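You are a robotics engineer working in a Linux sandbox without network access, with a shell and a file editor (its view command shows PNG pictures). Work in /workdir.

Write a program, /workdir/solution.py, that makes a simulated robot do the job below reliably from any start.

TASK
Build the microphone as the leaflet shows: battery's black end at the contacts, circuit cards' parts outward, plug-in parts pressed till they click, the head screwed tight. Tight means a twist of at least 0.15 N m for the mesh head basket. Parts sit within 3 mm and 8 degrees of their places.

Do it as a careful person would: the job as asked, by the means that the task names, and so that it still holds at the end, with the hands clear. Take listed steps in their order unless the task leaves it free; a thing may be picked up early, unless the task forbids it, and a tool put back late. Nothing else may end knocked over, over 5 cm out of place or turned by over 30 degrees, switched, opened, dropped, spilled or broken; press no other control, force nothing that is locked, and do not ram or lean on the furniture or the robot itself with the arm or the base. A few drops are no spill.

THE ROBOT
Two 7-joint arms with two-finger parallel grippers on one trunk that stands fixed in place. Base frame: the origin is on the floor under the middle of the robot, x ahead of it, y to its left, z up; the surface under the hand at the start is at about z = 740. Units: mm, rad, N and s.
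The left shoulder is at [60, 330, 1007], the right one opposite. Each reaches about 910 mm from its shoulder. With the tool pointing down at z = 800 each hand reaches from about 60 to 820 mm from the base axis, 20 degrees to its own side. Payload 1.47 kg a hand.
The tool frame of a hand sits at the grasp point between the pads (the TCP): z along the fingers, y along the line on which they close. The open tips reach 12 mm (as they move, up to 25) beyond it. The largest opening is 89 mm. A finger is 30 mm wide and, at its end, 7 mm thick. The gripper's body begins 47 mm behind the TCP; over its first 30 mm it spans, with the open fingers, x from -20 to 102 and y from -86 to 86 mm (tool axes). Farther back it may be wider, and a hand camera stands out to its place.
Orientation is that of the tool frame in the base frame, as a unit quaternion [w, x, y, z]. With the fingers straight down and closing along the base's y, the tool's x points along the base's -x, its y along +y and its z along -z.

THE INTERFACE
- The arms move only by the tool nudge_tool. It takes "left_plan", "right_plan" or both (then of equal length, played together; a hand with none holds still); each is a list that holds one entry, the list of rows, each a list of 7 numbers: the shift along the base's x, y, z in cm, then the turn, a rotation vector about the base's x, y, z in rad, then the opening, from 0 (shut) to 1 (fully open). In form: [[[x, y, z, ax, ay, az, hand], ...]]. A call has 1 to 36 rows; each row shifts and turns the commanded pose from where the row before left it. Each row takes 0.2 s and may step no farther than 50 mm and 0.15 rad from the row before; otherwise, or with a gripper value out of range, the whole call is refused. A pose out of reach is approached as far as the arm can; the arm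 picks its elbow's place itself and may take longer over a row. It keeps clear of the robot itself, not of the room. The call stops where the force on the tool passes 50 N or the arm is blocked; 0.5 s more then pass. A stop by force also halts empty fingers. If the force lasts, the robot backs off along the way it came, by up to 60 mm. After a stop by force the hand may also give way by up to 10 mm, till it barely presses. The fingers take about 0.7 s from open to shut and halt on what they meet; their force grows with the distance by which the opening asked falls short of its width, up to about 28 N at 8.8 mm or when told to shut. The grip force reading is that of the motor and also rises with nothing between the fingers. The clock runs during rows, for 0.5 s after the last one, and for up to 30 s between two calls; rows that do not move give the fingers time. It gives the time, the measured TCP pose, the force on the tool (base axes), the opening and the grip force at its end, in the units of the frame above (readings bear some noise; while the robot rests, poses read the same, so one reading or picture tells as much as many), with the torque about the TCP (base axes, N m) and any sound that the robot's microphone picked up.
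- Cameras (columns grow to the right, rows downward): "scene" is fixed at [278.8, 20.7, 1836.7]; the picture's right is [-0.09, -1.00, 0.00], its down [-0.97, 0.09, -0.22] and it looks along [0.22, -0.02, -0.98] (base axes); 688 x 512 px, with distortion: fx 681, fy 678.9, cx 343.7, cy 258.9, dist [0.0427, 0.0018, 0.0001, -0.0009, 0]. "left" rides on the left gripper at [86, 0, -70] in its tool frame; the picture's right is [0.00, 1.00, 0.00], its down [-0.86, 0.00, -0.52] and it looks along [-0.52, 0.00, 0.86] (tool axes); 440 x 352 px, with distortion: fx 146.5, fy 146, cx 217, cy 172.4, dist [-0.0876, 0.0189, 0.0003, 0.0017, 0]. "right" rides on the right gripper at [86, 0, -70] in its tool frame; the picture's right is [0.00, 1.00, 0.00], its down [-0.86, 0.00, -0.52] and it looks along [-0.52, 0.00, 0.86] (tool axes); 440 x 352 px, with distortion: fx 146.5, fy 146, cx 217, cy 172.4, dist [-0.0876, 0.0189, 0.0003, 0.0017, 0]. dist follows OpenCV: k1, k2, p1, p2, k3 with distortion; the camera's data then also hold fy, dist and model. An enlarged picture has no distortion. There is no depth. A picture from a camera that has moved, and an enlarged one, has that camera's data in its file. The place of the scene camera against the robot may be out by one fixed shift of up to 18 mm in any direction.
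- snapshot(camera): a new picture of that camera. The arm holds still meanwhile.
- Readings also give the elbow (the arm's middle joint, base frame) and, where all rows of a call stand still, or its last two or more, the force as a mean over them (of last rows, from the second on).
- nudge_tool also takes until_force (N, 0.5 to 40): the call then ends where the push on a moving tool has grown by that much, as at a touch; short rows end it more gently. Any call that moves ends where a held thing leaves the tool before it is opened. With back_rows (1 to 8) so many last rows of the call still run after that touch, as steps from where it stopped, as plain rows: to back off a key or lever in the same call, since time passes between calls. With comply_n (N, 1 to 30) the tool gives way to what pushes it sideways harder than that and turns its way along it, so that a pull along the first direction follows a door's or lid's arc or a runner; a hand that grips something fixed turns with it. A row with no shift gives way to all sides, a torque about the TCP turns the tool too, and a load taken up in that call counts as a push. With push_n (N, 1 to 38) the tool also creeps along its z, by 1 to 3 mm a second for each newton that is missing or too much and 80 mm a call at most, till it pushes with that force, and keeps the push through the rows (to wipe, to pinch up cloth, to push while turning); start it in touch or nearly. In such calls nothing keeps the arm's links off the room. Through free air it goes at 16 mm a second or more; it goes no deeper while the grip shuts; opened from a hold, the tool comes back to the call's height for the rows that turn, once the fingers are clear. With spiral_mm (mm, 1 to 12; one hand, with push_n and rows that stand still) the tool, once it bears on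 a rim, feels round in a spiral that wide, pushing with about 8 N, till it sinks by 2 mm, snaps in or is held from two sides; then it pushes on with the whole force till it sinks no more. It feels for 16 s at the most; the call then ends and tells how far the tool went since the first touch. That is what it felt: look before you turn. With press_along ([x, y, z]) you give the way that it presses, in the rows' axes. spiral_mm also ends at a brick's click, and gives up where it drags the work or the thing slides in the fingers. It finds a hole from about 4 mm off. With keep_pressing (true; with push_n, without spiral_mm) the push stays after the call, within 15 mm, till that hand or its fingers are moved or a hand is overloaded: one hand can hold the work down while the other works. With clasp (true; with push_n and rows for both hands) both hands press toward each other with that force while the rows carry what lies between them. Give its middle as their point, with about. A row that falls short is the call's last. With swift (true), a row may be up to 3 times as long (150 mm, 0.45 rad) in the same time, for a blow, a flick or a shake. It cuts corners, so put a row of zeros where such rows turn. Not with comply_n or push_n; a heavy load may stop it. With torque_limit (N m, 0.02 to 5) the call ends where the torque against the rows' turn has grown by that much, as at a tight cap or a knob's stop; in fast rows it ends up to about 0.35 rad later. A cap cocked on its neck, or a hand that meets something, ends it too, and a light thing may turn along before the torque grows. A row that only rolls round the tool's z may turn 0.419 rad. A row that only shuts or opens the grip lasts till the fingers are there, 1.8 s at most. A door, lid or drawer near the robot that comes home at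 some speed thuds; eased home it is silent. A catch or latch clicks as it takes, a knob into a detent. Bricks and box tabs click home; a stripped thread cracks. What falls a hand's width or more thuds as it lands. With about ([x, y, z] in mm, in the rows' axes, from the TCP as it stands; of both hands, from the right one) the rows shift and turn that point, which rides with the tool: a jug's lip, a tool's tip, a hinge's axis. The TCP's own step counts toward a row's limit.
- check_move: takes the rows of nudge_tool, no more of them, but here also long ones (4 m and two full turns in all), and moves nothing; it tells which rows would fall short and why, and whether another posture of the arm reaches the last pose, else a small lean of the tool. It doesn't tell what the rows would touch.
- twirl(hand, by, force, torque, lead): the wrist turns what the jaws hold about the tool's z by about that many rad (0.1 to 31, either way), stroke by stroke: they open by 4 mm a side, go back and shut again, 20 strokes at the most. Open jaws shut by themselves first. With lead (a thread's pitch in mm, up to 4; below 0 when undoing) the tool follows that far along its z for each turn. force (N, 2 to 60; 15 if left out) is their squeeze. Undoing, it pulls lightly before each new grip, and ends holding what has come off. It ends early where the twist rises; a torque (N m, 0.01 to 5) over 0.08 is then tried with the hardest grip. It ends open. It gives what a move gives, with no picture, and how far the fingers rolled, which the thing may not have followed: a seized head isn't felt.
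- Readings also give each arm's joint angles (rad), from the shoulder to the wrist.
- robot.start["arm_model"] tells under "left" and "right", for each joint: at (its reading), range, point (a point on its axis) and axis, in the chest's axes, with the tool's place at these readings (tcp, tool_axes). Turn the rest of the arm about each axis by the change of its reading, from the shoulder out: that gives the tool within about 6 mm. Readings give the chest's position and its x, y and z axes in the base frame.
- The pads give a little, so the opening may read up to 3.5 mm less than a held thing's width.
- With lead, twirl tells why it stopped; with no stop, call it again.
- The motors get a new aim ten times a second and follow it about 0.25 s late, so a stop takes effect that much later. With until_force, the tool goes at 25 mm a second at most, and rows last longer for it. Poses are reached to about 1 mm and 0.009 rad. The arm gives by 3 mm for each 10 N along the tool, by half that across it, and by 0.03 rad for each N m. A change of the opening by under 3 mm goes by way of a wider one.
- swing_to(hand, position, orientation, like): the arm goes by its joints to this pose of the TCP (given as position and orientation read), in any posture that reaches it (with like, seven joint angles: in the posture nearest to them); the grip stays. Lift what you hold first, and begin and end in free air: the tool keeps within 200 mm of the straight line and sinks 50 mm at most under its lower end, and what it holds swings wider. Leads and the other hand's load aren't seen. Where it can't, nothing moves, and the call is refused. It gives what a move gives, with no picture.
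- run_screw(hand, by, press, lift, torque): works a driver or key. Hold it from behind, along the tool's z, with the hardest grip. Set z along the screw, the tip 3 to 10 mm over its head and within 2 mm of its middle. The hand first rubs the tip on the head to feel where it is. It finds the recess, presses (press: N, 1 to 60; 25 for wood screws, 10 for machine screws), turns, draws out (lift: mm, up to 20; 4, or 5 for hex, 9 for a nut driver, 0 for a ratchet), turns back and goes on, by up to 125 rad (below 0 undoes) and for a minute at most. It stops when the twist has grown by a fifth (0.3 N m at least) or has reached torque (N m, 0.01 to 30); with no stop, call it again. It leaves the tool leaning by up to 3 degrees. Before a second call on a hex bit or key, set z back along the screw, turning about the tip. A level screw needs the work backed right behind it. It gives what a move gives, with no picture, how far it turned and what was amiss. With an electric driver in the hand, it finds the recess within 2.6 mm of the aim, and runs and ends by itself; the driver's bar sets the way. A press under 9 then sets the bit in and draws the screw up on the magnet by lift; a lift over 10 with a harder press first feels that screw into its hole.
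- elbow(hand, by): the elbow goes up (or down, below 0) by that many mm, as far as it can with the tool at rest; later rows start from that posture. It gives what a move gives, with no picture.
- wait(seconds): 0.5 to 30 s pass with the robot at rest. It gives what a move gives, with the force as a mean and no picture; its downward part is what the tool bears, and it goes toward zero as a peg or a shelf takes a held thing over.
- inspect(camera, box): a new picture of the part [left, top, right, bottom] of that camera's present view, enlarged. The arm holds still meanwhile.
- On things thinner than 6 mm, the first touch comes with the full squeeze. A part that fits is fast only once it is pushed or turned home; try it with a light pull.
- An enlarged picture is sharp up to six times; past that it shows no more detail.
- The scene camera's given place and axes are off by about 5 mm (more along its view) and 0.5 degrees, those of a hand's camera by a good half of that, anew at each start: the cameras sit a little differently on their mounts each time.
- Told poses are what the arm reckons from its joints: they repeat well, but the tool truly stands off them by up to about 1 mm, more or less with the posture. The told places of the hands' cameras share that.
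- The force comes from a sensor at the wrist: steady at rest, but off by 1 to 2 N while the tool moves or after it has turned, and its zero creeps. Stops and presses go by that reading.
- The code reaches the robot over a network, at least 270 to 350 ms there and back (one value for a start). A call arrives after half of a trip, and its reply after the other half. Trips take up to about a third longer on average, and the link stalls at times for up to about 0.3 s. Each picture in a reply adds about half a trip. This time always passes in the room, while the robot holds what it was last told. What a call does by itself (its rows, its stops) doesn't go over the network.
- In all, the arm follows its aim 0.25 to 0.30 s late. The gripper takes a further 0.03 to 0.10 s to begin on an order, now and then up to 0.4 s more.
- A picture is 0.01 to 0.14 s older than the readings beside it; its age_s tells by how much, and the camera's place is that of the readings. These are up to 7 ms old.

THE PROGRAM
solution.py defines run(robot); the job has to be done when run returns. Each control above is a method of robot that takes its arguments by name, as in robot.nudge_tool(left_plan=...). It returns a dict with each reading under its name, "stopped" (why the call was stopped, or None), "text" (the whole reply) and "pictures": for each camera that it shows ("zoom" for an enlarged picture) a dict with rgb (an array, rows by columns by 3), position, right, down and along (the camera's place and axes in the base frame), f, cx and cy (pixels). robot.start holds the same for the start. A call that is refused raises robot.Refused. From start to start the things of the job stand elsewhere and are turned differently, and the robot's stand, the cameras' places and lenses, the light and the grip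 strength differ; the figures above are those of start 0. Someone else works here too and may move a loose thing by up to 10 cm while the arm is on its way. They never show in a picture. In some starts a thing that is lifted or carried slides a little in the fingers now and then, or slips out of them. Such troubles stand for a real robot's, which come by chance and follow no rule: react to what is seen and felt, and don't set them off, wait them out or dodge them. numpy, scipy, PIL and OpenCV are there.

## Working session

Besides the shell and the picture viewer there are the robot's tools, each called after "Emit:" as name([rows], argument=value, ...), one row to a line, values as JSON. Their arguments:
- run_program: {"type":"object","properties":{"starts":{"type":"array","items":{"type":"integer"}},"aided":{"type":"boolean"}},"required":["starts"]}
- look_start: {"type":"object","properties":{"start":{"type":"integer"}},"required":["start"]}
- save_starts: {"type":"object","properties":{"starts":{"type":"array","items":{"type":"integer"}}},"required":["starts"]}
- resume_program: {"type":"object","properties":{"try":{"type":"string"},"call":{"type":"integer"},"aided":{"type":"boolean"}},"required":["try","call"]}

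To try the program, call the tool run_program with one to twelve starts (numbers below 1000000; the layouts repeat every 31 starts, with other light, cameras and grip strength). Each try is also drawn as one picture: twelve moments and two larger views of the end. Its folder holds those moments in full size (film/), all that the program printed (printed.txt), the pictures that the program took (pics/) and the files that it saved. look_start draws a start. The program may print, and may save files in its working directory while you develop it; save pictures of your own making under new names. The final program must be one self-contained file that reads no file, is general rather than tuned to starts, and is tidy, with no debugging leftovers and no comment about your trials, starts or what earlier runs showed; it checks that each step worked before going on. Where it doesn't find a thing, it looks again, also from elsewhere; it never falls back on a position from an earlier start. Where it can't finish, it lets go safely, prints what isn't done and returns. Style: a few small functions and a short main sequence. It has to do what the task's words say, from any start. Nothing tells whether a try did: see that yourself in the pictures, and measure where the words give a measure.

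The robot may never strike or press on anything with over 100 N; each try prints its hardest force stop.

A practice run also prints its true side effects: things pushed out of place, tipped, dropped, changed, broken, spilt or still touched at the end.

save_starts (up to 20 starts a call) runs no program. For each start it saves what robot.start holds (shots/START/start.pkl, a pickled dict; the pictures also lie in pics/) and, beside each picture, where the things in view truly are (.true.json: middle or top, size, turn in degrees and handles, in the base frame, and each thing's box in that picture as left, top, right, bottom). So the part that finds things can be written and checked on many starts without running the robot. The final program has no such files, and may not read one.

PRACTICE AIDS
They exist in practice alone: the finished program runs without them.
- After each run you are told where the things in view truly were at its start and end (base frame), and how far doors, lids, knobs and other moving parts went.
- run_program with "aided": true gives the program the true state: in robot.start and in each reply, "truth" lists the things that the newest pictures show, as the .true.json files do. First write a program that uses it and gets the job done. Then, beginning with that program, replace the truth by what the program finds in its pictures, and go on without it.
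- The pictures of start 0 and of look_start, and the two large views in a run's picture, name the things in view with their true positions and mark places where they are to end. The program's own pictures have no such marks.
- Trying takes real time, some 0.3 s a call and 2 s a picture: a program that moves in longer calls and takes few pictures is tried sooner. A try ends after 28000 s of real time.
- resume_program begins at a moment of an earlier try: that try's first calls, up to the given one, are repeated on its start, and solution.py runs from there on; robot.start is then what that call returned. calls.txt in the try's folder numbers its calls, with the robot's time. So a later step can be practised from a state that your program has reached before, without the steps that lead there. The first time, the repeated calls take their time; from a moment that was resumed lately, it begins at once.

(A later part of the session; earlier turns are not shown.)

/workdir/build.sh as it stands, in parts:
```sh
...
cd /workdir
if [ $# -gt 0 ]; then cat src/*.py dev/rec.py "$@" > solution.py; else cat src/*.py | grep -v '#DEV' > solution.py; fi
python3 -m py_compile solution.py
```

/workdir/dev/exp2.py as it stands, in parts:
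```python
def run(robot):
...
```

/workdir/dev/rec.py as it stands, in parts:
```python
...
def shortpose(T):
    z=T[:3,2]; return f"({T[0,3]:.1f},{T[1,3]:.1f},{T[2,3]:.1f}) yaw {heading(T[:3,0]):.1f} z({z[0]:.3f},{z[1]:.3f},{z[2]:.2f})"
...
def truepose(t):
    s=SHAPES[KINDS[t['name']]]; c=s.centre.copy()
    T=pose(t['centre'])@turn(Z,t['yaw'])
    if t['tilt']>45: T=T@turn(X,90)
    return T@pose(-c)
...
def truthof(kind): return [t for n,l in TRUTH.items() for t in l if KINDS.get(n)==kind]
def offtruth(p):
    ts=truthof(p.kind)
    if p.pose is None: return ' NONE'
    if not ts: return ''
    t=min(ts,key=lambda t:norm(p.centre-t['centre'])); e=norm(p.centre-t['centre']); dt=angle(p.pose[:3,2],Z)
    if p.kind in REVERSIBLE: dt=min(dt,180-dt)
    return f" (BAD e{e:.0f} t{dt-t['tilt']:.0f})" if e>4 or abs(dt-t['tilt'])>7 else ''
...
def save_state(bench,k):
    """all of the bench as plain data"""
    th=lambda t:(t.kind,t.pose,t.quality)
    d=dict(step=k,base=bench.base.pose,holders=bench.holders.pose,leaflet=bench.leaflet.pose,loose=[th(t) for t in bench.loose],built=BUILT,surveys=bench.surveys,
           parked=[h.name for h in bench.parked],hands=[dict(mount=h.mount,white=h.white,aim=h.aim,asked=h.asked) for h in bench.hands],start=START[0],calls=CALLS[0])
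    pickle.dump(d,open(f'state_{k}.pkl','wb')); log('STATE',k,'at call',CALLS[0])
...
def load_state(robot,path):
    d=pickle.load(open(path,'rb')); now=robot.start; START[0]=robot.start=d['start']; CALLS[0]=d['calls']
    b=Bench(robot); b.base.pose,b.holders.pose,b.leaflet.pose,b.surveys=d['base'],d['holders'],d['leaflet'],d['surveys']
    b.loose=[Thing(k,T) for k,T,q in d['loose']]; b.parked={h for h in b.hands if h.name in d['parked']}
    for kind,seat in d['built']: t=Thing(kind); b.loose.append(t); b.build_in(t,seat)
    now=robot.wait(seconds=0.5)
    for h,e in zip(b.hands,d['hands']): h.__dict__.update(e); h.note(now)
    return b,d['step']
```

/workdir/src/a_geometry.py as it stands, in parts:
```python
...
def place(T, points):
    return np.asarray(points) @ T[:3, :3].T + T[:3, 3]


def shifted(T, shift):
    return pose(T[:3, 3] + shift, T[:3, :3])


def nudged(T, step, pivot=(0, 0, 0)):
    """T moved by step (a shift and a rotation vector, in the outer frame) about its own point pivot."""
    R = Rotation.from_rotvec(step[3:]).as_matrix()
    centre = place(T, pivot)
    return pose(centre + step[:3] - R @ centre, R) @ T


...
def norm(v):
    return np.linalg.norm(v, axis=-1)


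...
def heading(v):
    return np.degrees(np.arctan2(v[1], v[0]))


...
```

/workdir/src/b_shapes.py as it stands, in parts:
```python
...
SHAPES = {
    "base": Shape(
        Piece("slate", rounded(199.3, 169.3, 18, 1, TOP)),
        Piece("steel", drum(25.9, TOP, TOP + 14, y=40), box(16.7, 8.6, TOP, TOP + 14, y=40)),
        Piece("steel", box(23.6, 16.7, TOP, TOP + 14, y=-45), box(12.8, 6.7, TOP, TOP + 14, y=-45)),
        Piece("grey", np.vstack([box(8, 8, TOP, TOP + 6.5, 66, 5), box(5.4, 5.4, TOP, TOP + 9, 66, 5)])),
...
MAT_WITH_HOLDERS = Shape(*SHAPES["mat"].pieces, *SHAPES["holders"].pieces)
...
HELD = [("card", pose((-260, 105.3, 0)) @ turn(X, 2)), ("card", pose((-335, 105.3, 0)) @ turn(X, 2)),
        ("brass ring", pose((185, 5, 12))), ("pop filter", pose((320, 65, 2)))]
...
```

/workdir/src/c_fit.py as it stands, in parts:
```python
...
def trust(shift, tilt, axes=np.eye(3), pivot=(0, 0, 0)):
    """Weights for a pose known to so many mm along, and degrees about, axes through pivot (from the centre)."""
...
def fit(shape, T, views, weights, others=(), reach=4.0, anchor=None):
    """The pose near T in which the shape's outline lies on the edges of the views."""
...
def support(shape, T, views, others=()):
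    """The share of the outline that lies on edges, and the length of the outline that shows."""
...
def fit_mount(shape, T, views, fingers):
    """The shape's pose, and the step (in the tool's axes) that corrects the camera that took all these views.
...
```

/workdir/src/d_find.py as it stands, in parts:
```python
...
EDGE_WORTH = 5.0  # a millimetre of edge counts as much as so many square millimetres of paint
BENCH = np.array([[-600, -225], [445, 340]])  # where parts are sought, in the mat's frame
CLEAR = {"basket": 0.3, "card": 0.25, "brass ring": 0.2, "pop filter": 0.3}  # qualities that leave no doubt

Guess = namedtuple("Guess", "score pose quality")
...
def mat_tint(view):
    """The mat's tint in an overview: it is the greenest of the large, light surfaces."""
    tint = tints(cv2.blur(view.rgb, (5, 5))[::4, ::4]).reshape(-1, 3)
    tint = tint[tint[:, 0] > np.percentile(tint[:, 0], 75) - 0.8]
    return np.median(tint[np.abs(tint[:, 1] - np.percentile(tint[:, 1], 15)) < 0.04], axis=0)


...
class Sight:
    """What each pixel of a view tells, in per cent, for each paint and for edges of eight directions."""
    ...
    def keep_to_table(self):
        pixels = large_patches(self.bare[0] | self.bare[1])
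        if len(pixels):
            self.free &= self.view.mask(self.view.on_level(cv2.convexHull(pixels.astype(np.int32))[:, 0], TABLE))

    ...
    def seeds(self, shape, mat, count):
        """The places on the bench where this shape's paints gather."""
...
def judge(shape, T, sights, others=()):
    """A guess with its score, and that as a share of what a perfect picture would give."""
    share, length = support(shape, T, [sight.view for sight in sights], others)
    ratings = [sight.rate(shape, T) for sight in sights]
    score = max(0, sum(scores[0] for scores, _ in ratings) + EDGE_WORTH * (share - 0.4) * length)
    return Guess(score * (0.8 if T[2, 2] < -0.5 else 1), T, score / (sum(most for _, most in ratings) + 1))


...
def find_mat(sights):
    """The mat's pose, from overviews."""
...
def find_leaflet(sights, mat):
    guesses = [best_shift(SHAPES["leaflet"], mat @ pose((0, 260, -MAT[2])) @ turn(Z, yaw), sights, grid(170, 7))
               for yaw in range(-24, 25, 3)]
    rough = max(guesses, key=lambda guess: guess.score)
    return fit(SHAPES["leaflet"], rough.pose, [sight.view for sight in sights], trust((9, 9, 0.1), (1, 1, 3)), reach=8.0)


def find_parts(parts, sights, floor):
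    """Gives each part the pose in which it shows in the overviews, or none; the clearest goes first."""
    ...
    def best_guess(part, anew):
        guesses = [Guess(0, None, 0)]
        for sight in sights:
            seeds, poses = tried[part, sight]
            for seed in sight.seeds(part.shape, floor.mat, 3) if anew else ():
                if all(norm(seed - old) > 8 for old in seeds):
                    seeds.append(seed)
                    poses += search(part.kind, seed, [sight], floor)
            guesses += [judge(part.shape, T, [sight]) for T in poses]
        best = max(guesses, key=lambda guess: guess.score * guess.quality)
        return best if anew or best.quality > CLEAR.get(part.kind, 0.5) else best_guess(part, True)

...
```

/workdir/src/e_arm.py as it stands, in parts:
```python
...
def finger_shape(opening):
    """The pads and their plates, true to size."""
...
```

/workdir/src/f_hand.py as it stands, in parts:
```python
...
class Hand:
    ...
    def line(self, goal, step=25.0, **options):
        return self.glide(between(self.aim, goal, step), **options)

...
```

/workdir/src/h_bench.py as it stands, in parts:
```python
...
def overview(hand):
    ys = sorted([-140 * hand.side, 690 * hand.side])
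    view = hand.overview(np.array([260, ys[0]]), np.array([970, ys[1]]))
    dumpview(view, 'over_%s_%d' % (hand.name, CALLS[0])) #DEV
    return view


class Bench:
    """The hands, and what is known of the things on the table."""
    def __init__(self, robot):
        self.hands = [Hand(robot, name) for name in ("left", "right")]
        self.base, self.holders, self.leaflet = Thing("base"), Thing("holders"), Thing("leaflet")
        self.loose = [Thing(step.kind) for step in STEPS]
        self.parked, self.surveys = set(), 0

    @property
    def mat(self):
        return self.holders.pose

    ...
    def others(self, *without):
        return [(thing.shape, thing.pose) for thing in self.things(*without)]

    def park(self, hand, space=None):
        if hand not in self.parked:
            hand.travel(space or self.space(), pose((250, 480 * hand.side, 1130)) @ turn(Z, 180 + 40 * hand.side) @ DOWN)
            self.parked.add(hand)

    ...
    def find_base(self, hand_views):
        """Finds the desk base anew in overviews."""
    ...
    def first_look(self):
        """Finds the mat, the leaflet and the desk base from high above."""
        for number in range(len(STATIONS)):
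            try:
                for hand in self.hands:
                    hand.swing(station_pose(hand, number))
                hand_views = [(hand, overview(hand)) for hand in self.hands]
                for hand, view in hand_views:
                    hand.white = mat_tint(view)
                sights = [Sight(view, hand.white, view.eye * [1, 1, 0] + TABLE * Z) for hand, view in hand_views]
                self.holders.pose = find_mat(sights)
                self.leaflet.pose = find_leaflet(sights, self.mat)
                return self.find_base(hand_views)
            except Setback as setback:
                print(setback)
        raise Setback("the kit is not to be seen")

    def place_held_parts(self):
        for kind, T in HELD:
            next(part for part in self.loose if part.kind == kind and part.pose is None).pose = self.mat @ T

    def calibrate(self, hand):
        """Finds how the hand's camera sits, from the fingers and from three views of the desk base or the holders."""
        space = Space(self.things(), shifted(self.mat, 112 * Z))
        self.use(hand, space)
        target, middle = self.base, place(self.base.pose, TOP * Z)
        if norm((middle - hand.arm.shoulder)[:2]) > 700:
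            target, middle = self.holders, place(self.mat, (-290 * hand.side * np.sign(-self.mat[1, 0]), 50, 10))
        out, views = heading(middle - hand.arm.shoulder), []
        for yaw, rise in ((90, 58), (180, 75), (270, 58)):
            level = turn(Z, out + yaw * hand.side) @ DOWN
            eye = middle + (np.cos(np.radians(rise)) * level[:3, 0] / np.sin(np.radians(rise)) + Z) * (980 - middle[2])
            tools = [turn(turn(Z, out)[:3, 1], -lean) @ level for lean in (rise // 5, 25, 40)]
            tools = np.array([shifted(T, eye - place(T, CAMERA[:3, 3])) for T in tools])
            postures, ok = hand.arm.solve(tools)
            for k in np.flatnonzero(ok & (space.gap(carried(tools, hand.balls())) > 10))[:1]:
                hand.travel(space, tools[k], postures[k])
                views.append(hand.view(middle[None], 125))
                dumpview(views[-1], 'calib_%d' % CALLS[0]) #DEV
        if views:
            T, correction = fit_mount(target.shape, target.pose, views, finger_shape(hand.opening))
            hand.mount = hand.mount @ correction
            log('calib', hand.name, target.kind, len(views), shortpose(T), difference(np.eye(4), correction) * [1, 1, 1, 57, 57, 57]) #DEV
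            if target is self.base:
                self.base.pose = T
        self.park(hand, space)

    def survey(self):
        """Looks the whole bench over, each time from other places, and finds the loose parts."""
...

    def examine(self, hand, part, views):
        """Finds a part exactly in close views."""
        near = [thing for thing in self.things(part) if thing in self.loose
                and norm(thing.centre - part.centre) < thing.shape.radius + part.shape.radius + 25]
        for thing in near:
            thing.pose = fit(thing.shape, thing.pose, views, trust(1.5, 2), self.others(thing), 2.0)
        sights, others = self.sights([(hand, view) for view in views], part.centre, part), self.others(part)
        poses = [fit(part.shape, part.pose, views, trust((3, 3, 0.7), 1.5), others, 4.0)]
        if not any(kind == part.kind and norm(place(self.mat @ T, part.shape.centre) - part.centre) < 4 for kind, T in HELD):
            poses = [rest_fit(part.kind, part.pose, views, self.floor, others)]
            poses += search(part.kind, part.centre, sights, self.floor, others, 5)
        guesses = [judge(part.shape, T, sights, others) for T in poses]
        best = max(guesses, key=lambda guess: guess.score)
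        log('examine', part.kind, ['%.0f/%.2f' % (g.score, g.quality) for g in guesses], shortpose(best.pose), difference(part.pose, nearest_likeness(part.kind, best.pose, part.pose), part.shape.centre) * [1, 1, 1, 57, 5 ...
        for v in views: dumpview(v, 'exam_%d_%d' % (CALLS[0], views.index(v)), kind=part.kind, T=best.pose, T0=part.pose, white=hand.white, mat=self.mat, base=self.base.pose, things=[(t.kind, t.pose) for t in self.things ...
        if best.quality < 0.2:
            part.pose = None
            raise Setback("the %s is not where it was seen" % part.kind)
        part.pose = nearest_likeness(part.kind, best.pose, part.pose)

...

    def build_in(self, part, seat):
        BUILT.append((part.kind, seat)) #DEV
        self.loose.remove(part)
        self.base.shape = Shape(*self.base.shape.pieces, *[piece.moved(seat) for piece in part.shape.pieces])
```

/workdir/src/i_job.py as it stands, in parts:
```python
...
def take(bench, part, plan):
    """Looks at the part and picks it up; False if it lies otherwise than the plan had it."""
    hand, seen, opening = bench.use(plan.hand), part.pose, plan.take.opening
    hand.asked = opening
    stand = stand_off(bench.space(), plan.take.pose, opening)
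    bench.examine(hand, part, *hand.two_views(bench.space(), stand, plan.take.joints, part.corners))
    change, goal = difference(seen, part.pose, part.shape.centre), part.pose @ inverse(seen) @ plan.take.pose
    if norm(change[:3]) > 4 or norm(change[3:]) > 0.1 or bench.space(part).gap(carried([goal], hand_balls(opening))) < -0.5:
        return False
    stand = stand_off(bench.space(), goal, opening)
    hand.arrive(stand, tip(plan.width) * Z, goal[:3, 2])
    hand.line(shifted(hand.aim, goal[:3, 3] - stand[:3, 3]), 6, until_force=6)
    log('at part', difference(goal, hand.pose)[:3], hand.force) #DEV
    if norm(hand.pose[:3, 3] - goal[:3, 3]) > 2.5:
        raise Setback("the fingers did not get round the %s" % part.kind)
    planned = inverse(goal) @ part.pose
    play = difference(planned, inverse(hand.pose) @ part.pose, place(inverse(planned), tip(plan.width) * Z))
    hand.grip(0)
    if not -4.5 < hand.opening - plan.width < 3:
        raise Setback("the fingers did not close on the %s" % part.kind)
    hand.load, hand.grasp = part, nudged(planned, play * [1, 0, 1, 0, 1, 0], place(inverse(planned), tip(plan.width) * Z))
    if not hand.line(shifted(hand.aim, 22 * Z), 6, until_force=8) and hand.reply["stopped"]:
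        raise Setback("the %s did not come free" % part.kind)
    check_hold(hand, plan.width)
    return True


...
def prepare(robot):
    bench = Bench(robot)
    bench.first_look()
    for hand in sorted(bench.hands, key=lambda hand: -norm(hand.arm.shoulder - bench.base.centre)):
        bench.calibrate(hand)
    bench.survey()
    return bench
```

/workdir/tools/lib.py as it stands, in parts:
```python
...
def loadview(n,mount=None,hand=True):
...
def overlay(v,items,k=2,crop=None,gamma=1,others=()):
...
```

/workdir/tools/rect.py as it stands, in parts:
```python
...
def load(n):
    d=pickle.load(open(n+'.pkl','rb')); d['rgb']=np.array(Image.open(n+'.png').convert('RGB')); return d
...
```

```bash
cd /workdir && export OMP_NUM_THREADS=1 OPENBLAS_NUM_THREADS=1; python3 - <<'E'
s=open('src/h_bench.py').read()
s=s.replace("np.array([260, ys[0]])","np.array([225, ys[0]])")
s=s.replace('''                return self.find_base(hand_views)
''','''                self.find_base(hand_views)
                return hand_views
''')
s=s.replace('''    def place_held_parts(self):
        for kind, T in HELD:
            next(part for part in self.loose if part.kind == kind and part.pose is None).pose = self.mat @ T

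''','''    def set_mat(self, T):
        self.holders.pose = T
        for part, place_on_mat in self.in_holders.items():
            part.pose = T @ place_on_mat

''')
s=s.replace('''        self.parked, self.surveys = set(), 0
''','''        self.in_holders = {}
        for kind, T in HELD:
            self.in_holders[next(part for part in self.loose if part.kind == kind and part not in self.in_holders)] = T
        self.parked, self.surveys = set(), 0
''')
s=s.replace("self.holders.pose = find_mat(sights)","self.set_mat(find_mat(sights))")
s=s.replace('''    def calibrate(self, hand):
        """Finds how the hand's camera sits, from the fingers and from three views of the desk base or the holders."""''','''    def calibrate(self, hand, first_view):
        """Finds how the hand's camera sits, from the fingers and from views of the desk base or the holders."""''')
s=s.replace("heading(middle - hand.arm.shoulder), []","heading(middle - hand.arm.shoulder), [first_view]")
a=s.index("        if views:\n"); b=s.index("        self.park(hand, space)\n\n    def survey")
s=s[:a]+'''        T, correction = fit_mount(target.shape, target.pose, views, finger_shape(hand.opening))
        hand.mount = nudged(hand.mount, correction)
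        log('calib', hand.name, target.kind, len(views), shortpose(T), correction * [1, 1, 1, 57, 57, 57]) #DEV
        if target is self.base:
            self.base.pose = T
'''+s[b:]
a=s.index("        hand_views = [(hand, overview(hand)) for hand in self.hands]\n        views, level"); b=s.index("    def examine")
s=s[:a]+'''        self.read_overviews([(hand, overview(hand)) for hand in self.hands])

    def read_overviews(self, hand_views):
        views, level = [view for _, view in hand_views], trust((5, 5, 0.01), (0.002, 0.002, 1))
        self.set_mat(fit(MAT_WITH_HOLDERS, self.mat, views, level, self.others(self.holders), 4.0))
        self.leaflet.pose = fit(self.leaflet.shape, self.leaflet.pose, views, level, reach=4.0)
        fits = [(fit(self.base.shape, self.base.pose, [view], level, reach=4.0), view) for view in views]
        share = max(support(self.base.shape, T, [view])[0] for T, view in fits)
        log('survey base %.2f' % share, 'mat', shortpose(self.mat)) #DEV
        if share < 0.45:
            self.find_base(hand_views)
        parts = [part for part in self.loose if part not in (*self.in_holders, *[hand.load for hand in self.hands])]
        sights = self.sights(hand_views, self.mat[:3, 3], *parts)
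        for sight in sights:
            sight.keep_to_table()
        find_parts(parts, sights, self.floor)
        log('survey', ' '.join('%s %.2f%s' % (p.kind, p.quality, offtruth(p)) for p in parts)) #DEV

'''+s[b:]
s=s.replace('''        poses = [fit(part.shape, part.pose, views, trust((3, 3, 0.7), 1.5), others, 4.0)]
        if not any(kind == part.kind and norm(place(self.mat @ T, part.shape.centre) - part.centre) < 4 for kind, T in HELD):
''','''        if self.in_holders.get(part) is not None:
            poses = [fit(part.shape, part.pose, views, trust((3, 3, 0.7), (2, 2, 1)), others, 4.0)]
        else:
''').replace("self.in_holders.get(part) is not None","part in self.in_holders")
s=s.replace('''        if best.quality < 0.2:
            part.pose = None
''','''        if best.quality < 0.2 and support(part.shape, best.pose, views, others)[0] < 0.45:
            self.lose(part)
''')
s=s.replace('''    def build_in(self''','''    def lose(self, part):
        part.pose = None
        self.in_holders.pop(part, None)

    def build_in(self''')
open('src/h_bench.py','w').write(s)
s=open('src/i_job.py').read()
s=s.replace('''    bench.first_look()
    for hand in sorted(bench.hands, key=lambda hand: -norm(hand.arm.shoulder - bench.base.centre)):
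        bench.calibrate(hand)
''','''    for hand, view in sorted(bench.first_look(), key=lambda pair: -norm(pair[0].arm.shoulder - bench.base.centre)):
        bench.calibrate(hand, view)
''')
s=s.replace('''    if not hand.line(shifted(hand.aim, 22 * Z)''','''    bench.in_holders.pop(part, None)
    if not hand.line(shifted(hand.aim, 22 * Z)''')
open('src/i_job.py','w').write(s)
s=open('src/d_find.py').read()
s=s.replace("[[-600, -225], [445, 340]]","[[-600, -270], [460, 340]]")
s=s.replace('CLEAR = {"basket": 0.3, "card": 0.25, "brass ring": 0.2, "pop filter": 0.3}  # qualities that leave no doubt\n','').replace("CLEAR.get(part.kind, 0.5)","0.45")
open('src/d_find.py','w').write(s)
s=open('dev/rec.py').read()
s=s.replace("calls=CALLS[0])","calls=CALLS[0],held={bench.loose.index(p):T for p,T in bench.in_holders.items()})")
s=s.replace("    for kind,seat in d['built']","    b.in_holders={b.loose[k]:T for k,T in d['held'].items()}\n    for kind,seat in d['built']")
open('dev/rec.py','w').write(s)
E
cat > tools/det.py <<'E'
exec(open('/workdir/tools/surv.py').read())
os.chdir('/tmp'); exec(open('/workdir/dev/rec.py').read()); os.chdir('/workdir')
def log(*a): print(*a,flush=True)
def dumpview(*a,**k): pass
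class FakeRobot:
    def __init__(s,n): s.start=pickle.load(open(f'/workdir/shots/{n}/start.pkl','rb'))
def alltruth(n):
    th={}
    for c in ['scene','left','right']:
        for t in json.load(open(f'/workdir/shots/{n}/pics/000_{c}.true.json'))['things']: th[(t['name'],tuple(t['centre']))]=t
    TRUTH.clear()
    for t in th.values(): TRUTH.setdefault(t['name'],[]).append(t)
def detect(run,show=None,which=1):
    t0=time.time(); n=int(run.split('start')[1])%31; b=Bench(FakeRobot(n%20)); alltruth(n) if n<20 else TRUTH.clear()
    name=lambda h:(sorted(glob.glob(f'{run}/over_{h}_*.pkl'),key=lambda f:int(f.split('_')[-1][:-4])) or [f'{run}/{h}.pkl']*2)[which][:-4]
    hv=[(h,loadview(name(h.name))) for h in b.hands]
    for h,v in hv: h.white=mat_tint(v)
    S=[Sight(v,h.white,np.array([600,0,749])) for h,v in hv]
    b.set_mat(find_mat(S)); b.leaflet.pose=find_leaflet(S,b.mat)
    L=log; globals()['log']=lambda *a:L(n,*a,'%.0fs'%(time.time()-t0)) if a[0]=='survey' else 0
    b.find_base(hv); b.read_overviews(hv); globals()['log']=L
    if show:
        items=b.others()+[(SHAPES['mat'],b.mat)]
        ims=[overlay(v,items,1,gamma=.7) for h,v in hv]; cv2.imwrite(show,cv2.resize(np.hstack(ims)[...,::-1],None,fx=.7,fy=.7,interpolation=cv2.INTER_AREA))
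    return b,hv
if __name__=='__main__':
    for a in sys.argv[1:]: detect('runs/'+a,f'view/d{a}.png')
E
cat > /tmp/f.py <<'E'
__name__='x'; exec(open('/workdir/tools/det.py').read())
b,hv=detect('runs/013_start4')
S=b.sights(hv,b.mat[:3,3],*[p for p in b.loose if p not in b.in_holders])
for s in S: s.keep_to_table()
for k in('frame','gain knob'):
  t=truthof(k)[0]; print(k,t['centre'])
  for s in S:
    print(s.seeds(SHAPES[k],b.mat,5).round())
    T=fit(SHAPES[k],truepose(t),[s.view],trust(5,2),reach=4); print(judge(SHAPES[k],T,[s])[::2],support(SHAPES[k],T,[s.view]))
E
python3 /tmp/f.py
```

```text
4 survey battery 0.56 rubber ring 0.79 mute cap 0.79 gain knob 0.56 (BAD e1 t179) battery cover 0.91 frame 0.59 tube 0.69 deck 0.83 saddle 0.82 capsule 0.63 basket 0.37 (BAD e6 t0) 50s
frame [343.0, 207.0, 796.0]
[[833.  77. 769.]
 [390.  81. 769.]
 [426. 164. 769.]
 [345. 204. 769.]
 [575. 162. 769.]]
(3035.7997387038454, 0.5988297853428047) (0.7299088148783053, 733.4913410640365)
[[ 444. -257.  769.]
 [ 388.   72.  769.]
 [ 338. -155.  769.]]
(0, 0.0) (0.0, 0.0)
gain knob [331.0, -155.0, 749.0]
[[392.  68. 758.]
 [854.  71. 758.]
 [385.  90. 758.]
 [571. 167. 758.]
 [816.  78. 758.]]
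(0, 0.0) (0.0, 0.0)
[[ 331. -153.  758.]
 [ 448. -252.  758.]
 [ 397.   84.  758.]
 [ 373.   70.  758.]
 [ 726. -318.  758.]]
(629.3174338170843, 0.4898935208418398) (0.5692355566767028, 162.7250689212678)
```

```bash
cd /workdir && ls && wc -l src/*.py dev/*.py tools/*.py && cat build.sh && cat src/a_geometry.py src/b_shapes.py
```

```text
__pycache__
build.sh
dev
log.txt
pics
runs
shots
solution.py
src
start0
tools
view
   242 src/a_geometry.py
   164 src/b_shapes.py
   187 src/c_fit.py
   273 src/d_find.py
   126 src/e_arm.py
   261 src/f_hand.py
   143 src/g_plan.py
   195 src/h_bench.py
   177 src/i_job.py
    29 dev/collect.py
     6 dev/collect2.py
    70 dev/exp1.py
    10 dev/exp2.py
    30 dev/grip.py
    80 dev/lib0.py
    70 dev/rec.py
    48 dev/studio.py
    26 dev/tour.py
    27 tools/det.py
    19 tools/lay.py
    74 tools/lib.py
    15 tools/mont.py
    22 tools/parts.py
    31 tools/rect.py
    19 tools/surv.py
  2344 total
#!/bin/bash
# build.sh FILE... : sources, the recorder and the given development files make solution.py; without files, the final program
cd /workdir
if [ $# -gt 0 ]; then cat src/*.py dev/rec.py "$@" > solution.py; else cat src/*.py | grep -v '#DEV' > solution.py; fi
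python3 -m py_compile solution.py
"""Builds the studio microphone kit in the leaflet's order.

The parts are found by fitting their shapes to the pictures, picked with the grip that has most
room, and set in by feel. Lengths are in mm; a pose is a 4 x 4 matrix in the robot's base frame.
"""
import os; os.environ["OMP_NUM_THREADS"] = os.environ["OPENBLAS_NUM_THREADS"] = "1" #DEV
import copy
import functools
import itertools
from collections import namedtuple

import cv2
import numpy as np
from scipy.linalg import block_diag
from scipy.optimize import linprog
from scipy.spatial import ConvexHull, cKDTree
from scipy.spatial.transform import Rotation

X, Y, Z = np.eye(3)


# ---------------------------------------------------------------- poses

def pose(position=(0, 0, 0), rotation=None):
    T = np.eye(4)
    T[:3, 3] = position
    if rotation is not None:
        T[:3, :3] = rotation
    return T


def turn(axis, degrees):
    return pose(rotation=Rotation.from_rotvec(np.radians(degrees) * np.asarray(axis, float)).as_matrix())


def inverse(T):
    return pose(-T[:3, :3].T @ T[:3, 3], T[:3, :3].T)


def place(T, points):
    return np.asarray(points) @ T[:3, :3].T + T[:3, 3]


def shifted(T, shift):
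    return pose(T[:3, 3] + shift, T[:3, :3])


def nudged(T, step, pivot=(0, 0, 0)):
    """T moved by step (a shift and a rotation vector, in the outer frame) about its own point pivot."""
    R = Rotation.from_rotvec(step[3:]).as_matrix()
    centre = place(T, pivot)
    return pose(centre + step[:3] - R @ centre, R) @ T


def difference(A, B, pivot=(0, 0, 0)):
    """The step that nudges A to B."""
    return np.r_[place(B, pivot) - place(A, pivot), Rotation.from_matrix(B[:3, :3] @ A[:3, :3].T).as_rotvec()]


def norm(v):
    return np.linalg.norm(v, axis=-1)


def unit(v):
    return v / np.maximum(norm(v), 1e-9)[..., None]


def angle(a, b):
    return np.degrees(np.arccos(np.clip(unit(np.asarray(a, float)) @ unit(np.asarray(b, float)), -1, 1)))


def heading(v):
    return np.degrees(np.arctan2(v[1], v[0]))


def backed(T, distance):
    return T @ pose(-distance * Z)


# ---------------------------------------------------------------- shapes

def box(width, depth, z0, z1, x=0.0, y=0.0, tip=0.0):
    """Corners of a box; tip chamfers its lower end."""
    levels = [(z0, tip), (z0 + tip, 0), (z1, 0)] if tip else [(z0, 0), (z1, 0)]
    return np.array([(x + a * (width / 2 - cut), y + b * (depth / 2 - cut), z)
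                     for z, cut in levels for a in (-1, 1) for b in (-1, 1)])


def lathe(*profile, x=0.0, y=0.0, sides=40):
    """Corners of a round body with these (diameter, height) rings."""
    a = np.arange(sides) * 2 * np.pi / sides
    return np.vstack([np.c_[x + d / 2 * np.cos(a), y + d / 2 * np.sin(a), np.full(sides, z)] for d, z in profile])


def drum(diameter, z0, z1, x=0.0, y=0.0):
    return lathe((diameter, z0), (diameter, z1), x=x, y=y, sides=40 if diameter > 12 else 16)


def bore(diameter, z0, z1, lower=0.0, upper=0.0):
    """A round hole with a chamfer of these sizes at its lower and upper end."""
    rings = [(diameter + 2 * lower, z0), (diameter, z0 + lower), (diameter, z1 - upper), (diameter + 2 * upper, z1)]
    return [lathe(a, b) for a, b in zip(rings, rings[1:]) if b[1] > a[1]]


def wheel(diameter, y0, y1, z, x=0.0):
    """Corners of a drum whose axis runs along y."""
    return drum(diameter, y0, y1, x, z)[:, [0, 2, 1]]


class Hull:
    """A convex body, given by its corners."""

    def __init__(self, corners):
        self.hull = ConvexHull(corners)
        self.planes = np.unique(self.hull.equations.round(5), axis=0)

    def depth(self, points):
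        """How far the points lie inside; below zero outside."""
        return -(points @ self.planes[:, :3].T + self.planes[:, 3]).max(axis=1)

    def cut(self, starts, ways):
        """Where rays enter and leave; a ray that misses leaves before it enters."""
        slope = ways @ self.planes[:, :3].T
        slope[np.abs(slope) < 1e-9] = 1e-9
        t = -(starts @ self.planes[:, :3].T + self.planes[:, 3]) / slope
        return np.where(slope < 0, t, -np.inf).max(axis=1), np.where(slope > 0, t, np.inf).min(axis=1)

    def edges(self, step):
        """Rows of point, direction, the normals to both sides and the length stood for."""
        hull, rows = self.hull, []
        for i, (facet, neighbours) in enumerate(zip(hull.simplices, hull.neighbors)):
            for k, j in enumerate(neighbours):
                first, second = hull.equations[i, :3], hull.equations[j, :3]
                if j > i and first @ second < 0.9999:
                    a, b = hull.points[np.delete(facet, k)]
                    n = max(1, round(norm(b - a) / step))
                    rows += [np.r_[a + (b - a) * (m + 0.5) / n, unit(b - a), first, second, norm(b - a) / n]
                             for m in range(n)]
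        return np.array(rows)

    def skin(self, step):
        """Rows of point and normal, spread evenly over the surface."""
        a, b, c = self.hull.points[self.hull.simplices].transpose(1, 0, 2)
        areas = np.cumsum(norm(np.cross(b - a, c - a)) / 2)
        facet = np.searchsorted(areas, np.arange(step ** 2 / 2, areas[-1], step ** 2))
        count = np.arange(len(facet))[:, None]
        s, t = np.sqrt(count * 0.7548777 % 1), count * 0.5698403 % 1
        return np.c_[a[facet] + s * (b - a)[facet] + s * t * (c - b)[facet], self.hull.equations[facet, :3]]


class Piece:
    """A convex body of one paint, less some convex holes."""

    def __init__(self, paint, corners, *holes):
        self.paint, self.corners = paint, corners
        self.body, self.holes = Hull(corners), [Hull(hole) for hole in holes]
        self.centre = (corners.min(axis=0) + corners.max(axis=0)) / 2
        self.radius = norm(corners - self.centre).max()

    def moved(self, T):
        return Piece(self.paint, place(T, self.corners), *[place(T, hole.hull.points) for hole in self.holes])

    def holds(self, points):
        inside = self.body.depth(points) > 0
        for hole in self.holes:
            inside &= hole.depth(points) < -0.01
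        return inside

    def blocks(self, starts, ways):
        """Which rays meet this piece."""
        hit = np.zeros(len(starts), bool)
        near = np.flatnonzero(norm(np.cross(self.centre - starts, ways)) < self.radius)
        enter, leave = self.body.cut(starts[near], ways[near])
        enter = np.maximum(enter, 0.3)
        gaps = [hole.cut(starts[near], ways[near]) for hole in self.holes]
        for first, last in gaps + gaps[::-1]:
            enter = np.where((first < enter + 0.1) & (last > enter), last, enter)
        hit[near] = leave > enter + 0.1
        return hit

    def edges(self, step):
        """The body's edges, the holes' mouths and the lines where two holes join."""
        rows = [self.body.edges(step)]
        for k, hole in enumerate(self.holes):
            rows[0] = rows[0][hole.depth(rows[0][:, :3]) < -0.01]
            rim = hole.edges(step)
            depth = -(rim[:, :3] @ self.body.planes[:, :3].T + self.body.planes[:, 3])
            mouth = (np.sum(np.abs(depth) < 0.01, axis=1) == 1) & (depth.min(axis=1) > -0.01)
            joint = np.abs(self.holes[k - 1].depth(rim[:, :3])) < (0.01 if k else 0)
            rim[:, 6:9] = np.where(mouth[:, None], self.body.planes[depth.argmin(axis=1), :3], -rim[:, 6:9] - rim[:, 9:12])
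            rim[:, 9:12] = 0
            rows.append(rim[mouth | joint])
        return np.vstack(rows)

    def skin(self, step):
        rows = np.vstack([self.body.skin(step)] + [hole.skin(step) * [1, 1, 1, -1, -1, -1] for hole in self.holes])
        return rows[self.holds(rows[:, :3] - 0.05 * rows[:, 3:])]


class Shape:
    """A rigid thing made of pieces, with points on its edges and on its surface."""

    def __init__(self, *pieces):
        self.pieces = pieces
        self.corners = np.vstack([piece.corners for piece in pieces])
        low, high = self.corners.min(axis=0), self.corners.max(axis=0)
        self.centre, self.size = (low + high) / 2, high - low
        self.radius = norm(self.corners - self.centre).max()
        self.step = float(np.clip(self.radius / 11, 1.3, 4.0))
        edges = [piece.edges(min(self.step, 2.0)) for piece in pieces]
        for k, earlier in enumerate(edges):
            for later in edges[k + 1:]:
                later[cKDTree(earlier[:, :3]).query(later[:, :3])[0] < 0.8, 12] *= 0.3
        self.edges = np.vstack(edges)
        skins = [piece.skin(self.step) for piece in pieces]
        skin = np.vstack(skins)
        bare = ~np.any([piece.holds(skin[:, :3] + 0.05 * skin[:, 3:]) for piece in pieces], axis=0)
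        self.skin = skin[bare]
        self.points = np.vstack([self.skin[:, :3], self.edges[:, :3]])
        self.paints = np.repeat([piece.paint for piece in pieces], [len(rows) for rows in skins])[bare]

    def hides(self, points, eye):
        ways = unit(eye - points)
        return np.any([piece.blocks(points, ways) for piece in self.pieces], axis=0)

    def outline(self, eye):
        """The rows of the edge points that show from eye: creases and the silhouette."""
        rows = self.edges
        way = eye - rows[:, :3]
        first, second = np.sum(rows[:, 6:9] * way, axis=1) > 0, np.sum(rows[:, 9:12] * way, axis=1) > 0
        crease = np.sum(rows[:, 6:9] * rows[:, 9:12], axis=1) < 0.75
        rows = rows[(first != second) | (crease & first)]
        return rows[~self.hides(rows[:, :3], eye)]

    def face(self, eye):
        """The rows of the surface points that show from eye, their paints and the areas that they show."""
        slant = np.sum(self.skin[:, 3:] * unit(eye - self.skin[:, :3]), axis=1)
        seen = np.flatnonzero(slant > 0.05)
        seen = seen[~self.hides(self.skin[seen, :3], eye)]
        return self.skin[seen], self.paints[seen], slant[seen] * self.step ** 2


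# ---------------------------------------------------------------- the kit

def rounded(width, depth, radius, z0, z1):
    return np.vstack([lathe((2 * radius, z0), (2 * radius, z1), x=a * (width / 2 - radius), y=b * (depth / 2 - radius),
                            sides=16) for a in (-1, 1) for b in (-1, 1)])


TABLE = 740.0
TOP = 24.0  # height of the desk base's top face
MAT = np.array([845.0, 325.5, 9.0])

SHAPES = {
    "base": Shape(
        Piece("slate", rounded(199.3, 169.3, 18, 1, TOP)),
        Piece("steel", drum(25.9, TOP, TOP + 14, y=40), box(16.7, 8.6, TOP, TOP + 14, y=40)),
        Piece("steel", box(23.6, 16.7, TOP, TOP + 14, y=-45), box(12.8, 6.7, TOP, TOP + 14, y=-45)),
        Piece("grey", np.vstack([box(8, 8, TOP, TOP + 6.5, 66, 5), box(5.4, 5.4, TOP, TOP + 9, 66, 5)])),
        Piece("steel", lathe((5.9, TOP), (5.9, TOP + 12), (3.7, TOP + 15), x=66, y=-48, sides=16)),
        Piece("steel", lathe((11.6, TOP), (11.6, TOP + 1.8), x=66, y=-48, sides=6)),
        Piece("slate", box(33.4, 16.4, TOP, TOP + 12, -66, -4.65), box(27.6, 13.5, TOP, TOP + 12, -66, -6.1)),
        Piece("slate", box(33.4, 16.4, TOP, TOP + 12, -66, -45.35), box(27.6, 13.5, TOP, TOP + 12, -66, -43.9))),
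    "battery": Shape(
        Piece("yellow", box(26.1, 33.6, 0, 16.4, y=-7.5)),
        Piece("black", box(26.1, 10.4, 0, 16.4, y=14.5)),
        Piece("steel", wheel(7.8, 19.7, 24.2, 8.3, -6.4)),
        Piece("steel", wheel(6.2, 19.7, 24.2, 8.3, 6.4))),
    "rubber ring": Shape(Piece("red", drum(43.3, 0, 13), *bore(27, 0, 13, 1.5, 1.5))),
    "mute cap": Shape(Piece("red", box(17.5, 17.5, 0, 14.7), box(8.5, 8.5, 0, 9))),
    "gain knob": Shape(Piece("steel", lathe((25.3, 0), (25.3, 12), (24.2, 16.6), (22.5, 17.7)), drum(7.5, 0, 12))),
    "battery cover": Shape(Piece("grey", box(40.6, 63.6, 0, 21.5), box(35, 58.2, 0, 19))),
    "frame": Shape(
        Piece("steel", box(16, 8, 0, 12, tip=2)),
        Piece("steel", lathe((36, 12), (46.8, 24.2), (48, 32.2))),
        Piece("steel", lathe((41.2, 32.2), (41.2, 36.6), (37, 38.3))),
        *[Piece("gold", box(7.1, 15.9, 38.3, 104, x=14.7 * side), box(3, 2.7, 38.3, 104, 12.65 * side, 4.2),
                box(3, 2.7, 38.3, 104, 12.65 * side, -4.2)) for side in (-1, 1)],
        *[Piece("steel", lathe((3.5, 104), (3.5, 110), (1.6, 112), x=16.45 * side, sides=12)) for side in (-1, 1)]),
    "card": Shape(
        Piece("green", box(27.7, 1.9, 0, 62)),
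        Piece("blue", drum(5.4, 20, 32, 5.7, -3.8)),
        Piece("red", box(9, 4.9, 20, 31, -3.1, -3.4)),
        Piece("black", box(14, 2, 37, 43, y=-1.95))),
    "tube": Shape(Piece("teal", drum(47.9, 0, 72), *bore(42, 0, 72, 1.2, 1.2))),
    "deck": Shape(
        Piece("steel", drum(51.7, 0, 4), drum(4.3, 0, 4, 16.45), drum(4.3, 0, 4, -16.45)),
        Piece("steel", drum(43.1, 4, 18.8), drum(39, 4, 18.8)),
        Piece("steel", box(18.5, 13.7, 4, 13), box(10.7, 6.7, 4, 13))),
    "saddle": Shape(
        Piece("black", box(10, 6, 0, 8, tip=1.8)),
        Piece("black", box(17.7, 12.9, 8, 24.9), box(8.7, 4.7, 17, 24.9))),
    "capsule": Shape(
        Piece("gold", box(8, 4, 0, 6.9, tip=1.3)),
        Piece("gold", box(13.8, 8.9, 6.9, 11.5)),
        Piece("steel", wheel(29.7, -4.5, 4.5, 25.1)),
        Piece("gold", wheel(22.9, -4.7, 4.7, 25.1))),
    "brass ring": Shape(Piece("gold", drum(51.5, 0, 7.9), *bore(44.6, 0, 7.9, 1.2, 1.2))),
    "basket": Shape(
        Piece("steel", drum(51.4, 0, 11.9), *bore(44.8, 0, 11.9, 1.4)),
        Piece("mesh", drum(50.2, 11.9, 56.8), drum(44.8, 11.9, 56.8)),
        Piece("steel", lathe((50.2, 56.8), (49, 60.5), (46.3, 64), (39.4, 68), (28, 71), (10, 72.7)))),
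    "pop filter": Shape(
        Piece("black", box(12, 6, 0, 12, tip=1.8)),
        Piece("black", box(19.2, 13.4, 12, 44)),
        Piece("black", drum(7.5, 44, 109)),
        Piece("black", wheel(89.7, -4.9, 4.9, 153), wheel(77.4, -4.9, -1, 153), wheel(77.4, 1, 4.9, 153))),
    "mat": Shape(Piece("mat", box(*MAT[:2], -1, 0))),
    "holders": Shape(
        *[Piece("wood", box(41.8, 16, 0, 13.7, x, 105), box(29, 3, 0, 13.7, x, 105)) for x in (-260, -335)],
        Piece("wood", box(40, 40, 0, 13.7, -175, 100), box(17, 9, 0, 13.7, -175, 100)),
        Piece("wood", box(25.6, 21.6, 0, 9, -375, 0), box(11, 7, 0, 9, -375, 0)),
        Piece("wood", box(25.6, 21.6, 0, 8.6, -330, -90), box(9, 5, 0, 8.6, -330, -90)),
        Piece("wood", drum(50, 0, 12, 185, 5)), Piece("wood", drum(40, 12, 18.5, 185, 5)),
        Piece("wood", box(40, 34, 0, 13.7, 320, 65), box(13, 7, 0, 13.7, 320, 65))),
    "leaflet": Shape(Piece("paper", place(turn(X, -20), box(420, 3, 0, 297)))),
}
MAT_WITH_HOLDERS = Shape(*SHAPES["mat"].pieces, *SHAPES["holders"].pieces)


class Setback(Exception):
    """A step did not work out."""


class Thing:
    def __init__(self, kind, T=None):
        self.kind, self.shape, self.pose, self.quality = kind, SHAPES[kind], T, 0.0

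    @property
    def centre(self):
        return place(self.pose, self.shape.centre)

    @property
    def corners(self):
        return place(self.pose, self.shape.corners)


class Floor:
    """What things rest on: the table, the mat and the desk base."""

    def __init__(self, mat, base=None):
        self.mat, self.base = mat, base

    def height(self, points, margin=0.0):
        """The height under these points, with mat and base widened by margin."""
        slabs = [(self.mat, MAT)] + ([] if self.base is None else [(self.base @ pose(TOP * Z), SHAPES["base"].size)])
        z = self.mat[2, 3] - MAT[2]
        for T, size in slabs:
            x, y, above = np.moveaxis(place(inverse(T), points), -1, 0)
            z = np.where((np.abs(x) < size[0] / 2 + margin) & (np.abs(y) < size[1] / 2 + margin), points[..., 2] - above, z)
        return z


# A pinch: the heading of the closing line in the part, the width there, and the patch that the pads
# may hold (from, to across the closing line; from, to in height).
Pinch = namedtuple("Pinch", "heading width across heights")
# A part: how many turns about its axis look alike (0 if round), its weight in N, the height of its
# centre of mass, and its pinches.
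Part = namedtuple("Part", "turns weight middle pinches")

PARTS = {
    "base": Part(1, 8.0, 12, []),
    "battery": Part(1, 0.5, 8, [Pinch(0, 26.4, (-23, 19), (1, 15.5))]),
    "rubber ring": Part(0, 0.15, 6.5, [Pinch(0, 43.7, (0, 0), (0, 13))]),
    "mute cap": Part(4, 0.05, 8, [Pinch(0, 17.8, (-8, 8), (0, 14.5))]),
    "gain knob": Part(0, 0.2, 9, [Pinch(0, 25.3, (0, 0), (0, 12))]),
    "battery cover": Part(2, 0.2, 14, [Pinch(0, 40.6, (-31, 31), (0, 21)), Pinch(90, 63.6, (-20, 20), (0, 21))]),
    "frame": Part(2, 1.2, 38, [Pinch(90, 16, (-18, 18), (40, 104)), Pinch(0, 36.5, (-8, 8), (40, 104))]),
    "card": Part(1, 0.1, 30, [Pinch(90, 2, (-14, 14), (50, 62)), Pinch(0, 27.8, (-1, 1), (30, 62))]),
    "tube": Part(0, 1.0, 36, [Pinch(0, 48, (0, 0), (0, 72))]),
    "deck": Part(2, 0.6, 6, [Pinch(a, 43, (0, 0), (5, 18.5)) for a in range(0, 180, 15)]),
    "saddle": Part(2, 0.05, 15, [Pinch(90, 13, (-8.5, 8.5), (8, 25)), Pinch(0, 17.8, (-6, 6), (8, 25))]),
    "capsule": Part(2, 0.2, 23, [Pinch(0, 29.9, (-4.5, 4.5), (25, 25)), Pinch(90, 9.8, (-10, 10), (16, 36))]),
    "brass ring": Part(0, 0.4, 4, [Pinch(0, 51.6, (0, 0), (0, 8))]),
    "basket": Part(0, 0.6, 36, [Pinch(0, 50.8, (0, 0), (13, 58))]),
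    "pop filter": Part(2, 0.4, 115, [Pinch(90, 10, (-10, 10), (190, 197)), Pinch(90, 14, (-9, 9), (12, 44)),
                                     Pinch(0, 20, (-6, 6), (12, 44))]),
}
REVERSIBLE = ("rubber ring", "tube", "brass ring")

# Where parts stand in their holders, on the mat.
HELD = [("card", pose((-260, 105.3, 0)) @ turn(X, 2)), ("card", pose((-335, 105.3, 0)) @ turn(X, 2)),
        ("brass ring", pose((185, 5, 12))), ("pop filter", pose((320, 65, 2)))]

# A step of the leaflet: the part, its place on the base, how far above that it first touches, how
# far above it the fingers may let go, and whether it clicks.
Step = namedtuple("Step", "kind seat entry drop clicks")

STEPS = [
    Step("battery", pose((-66, -25.3, TOP)), 12, 6, False),
    Step("rubber ring", pose((0, 40, TOP)), 14, 0, False),
    Step("mute cap", pose((66, 5, TOP + 2)), 7, 0, True),
    Step("gain knob", pose((66, -48, TOP + 3)), 12, 0, True),
    Step("battery cover", pose((-66, -25, TOP)), 16.5, 0, False),
    Step("frame", pose((0, 40, 26)), 12, 0, True),
    Step("card", pose((0, 35.8, 64.3)), 66, 22, False),
    Step("card", pose((0, 44.2, 64.3)) @ turn(Z, 180), 66, 22, False),
    Step("tube", pose((0, 40, 58.2)), 76, 0, False),
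    Step("deck", pose((0, 40, 130)), 8, 0, False),
    Step("saddle", pose((0, 40, 135)), 8, 0, True),
    Step("capsule", pose((0, 40, 153)), 7, 0, True),
    Step("brass ring", pose((0, 40, 134)), 15, 2, False),
    Step("basket", pose((0, 40, 142)), 7, 0, False),
    Step("pop filter", pose((0, -45, 26)), 12, 0, True),
]
```

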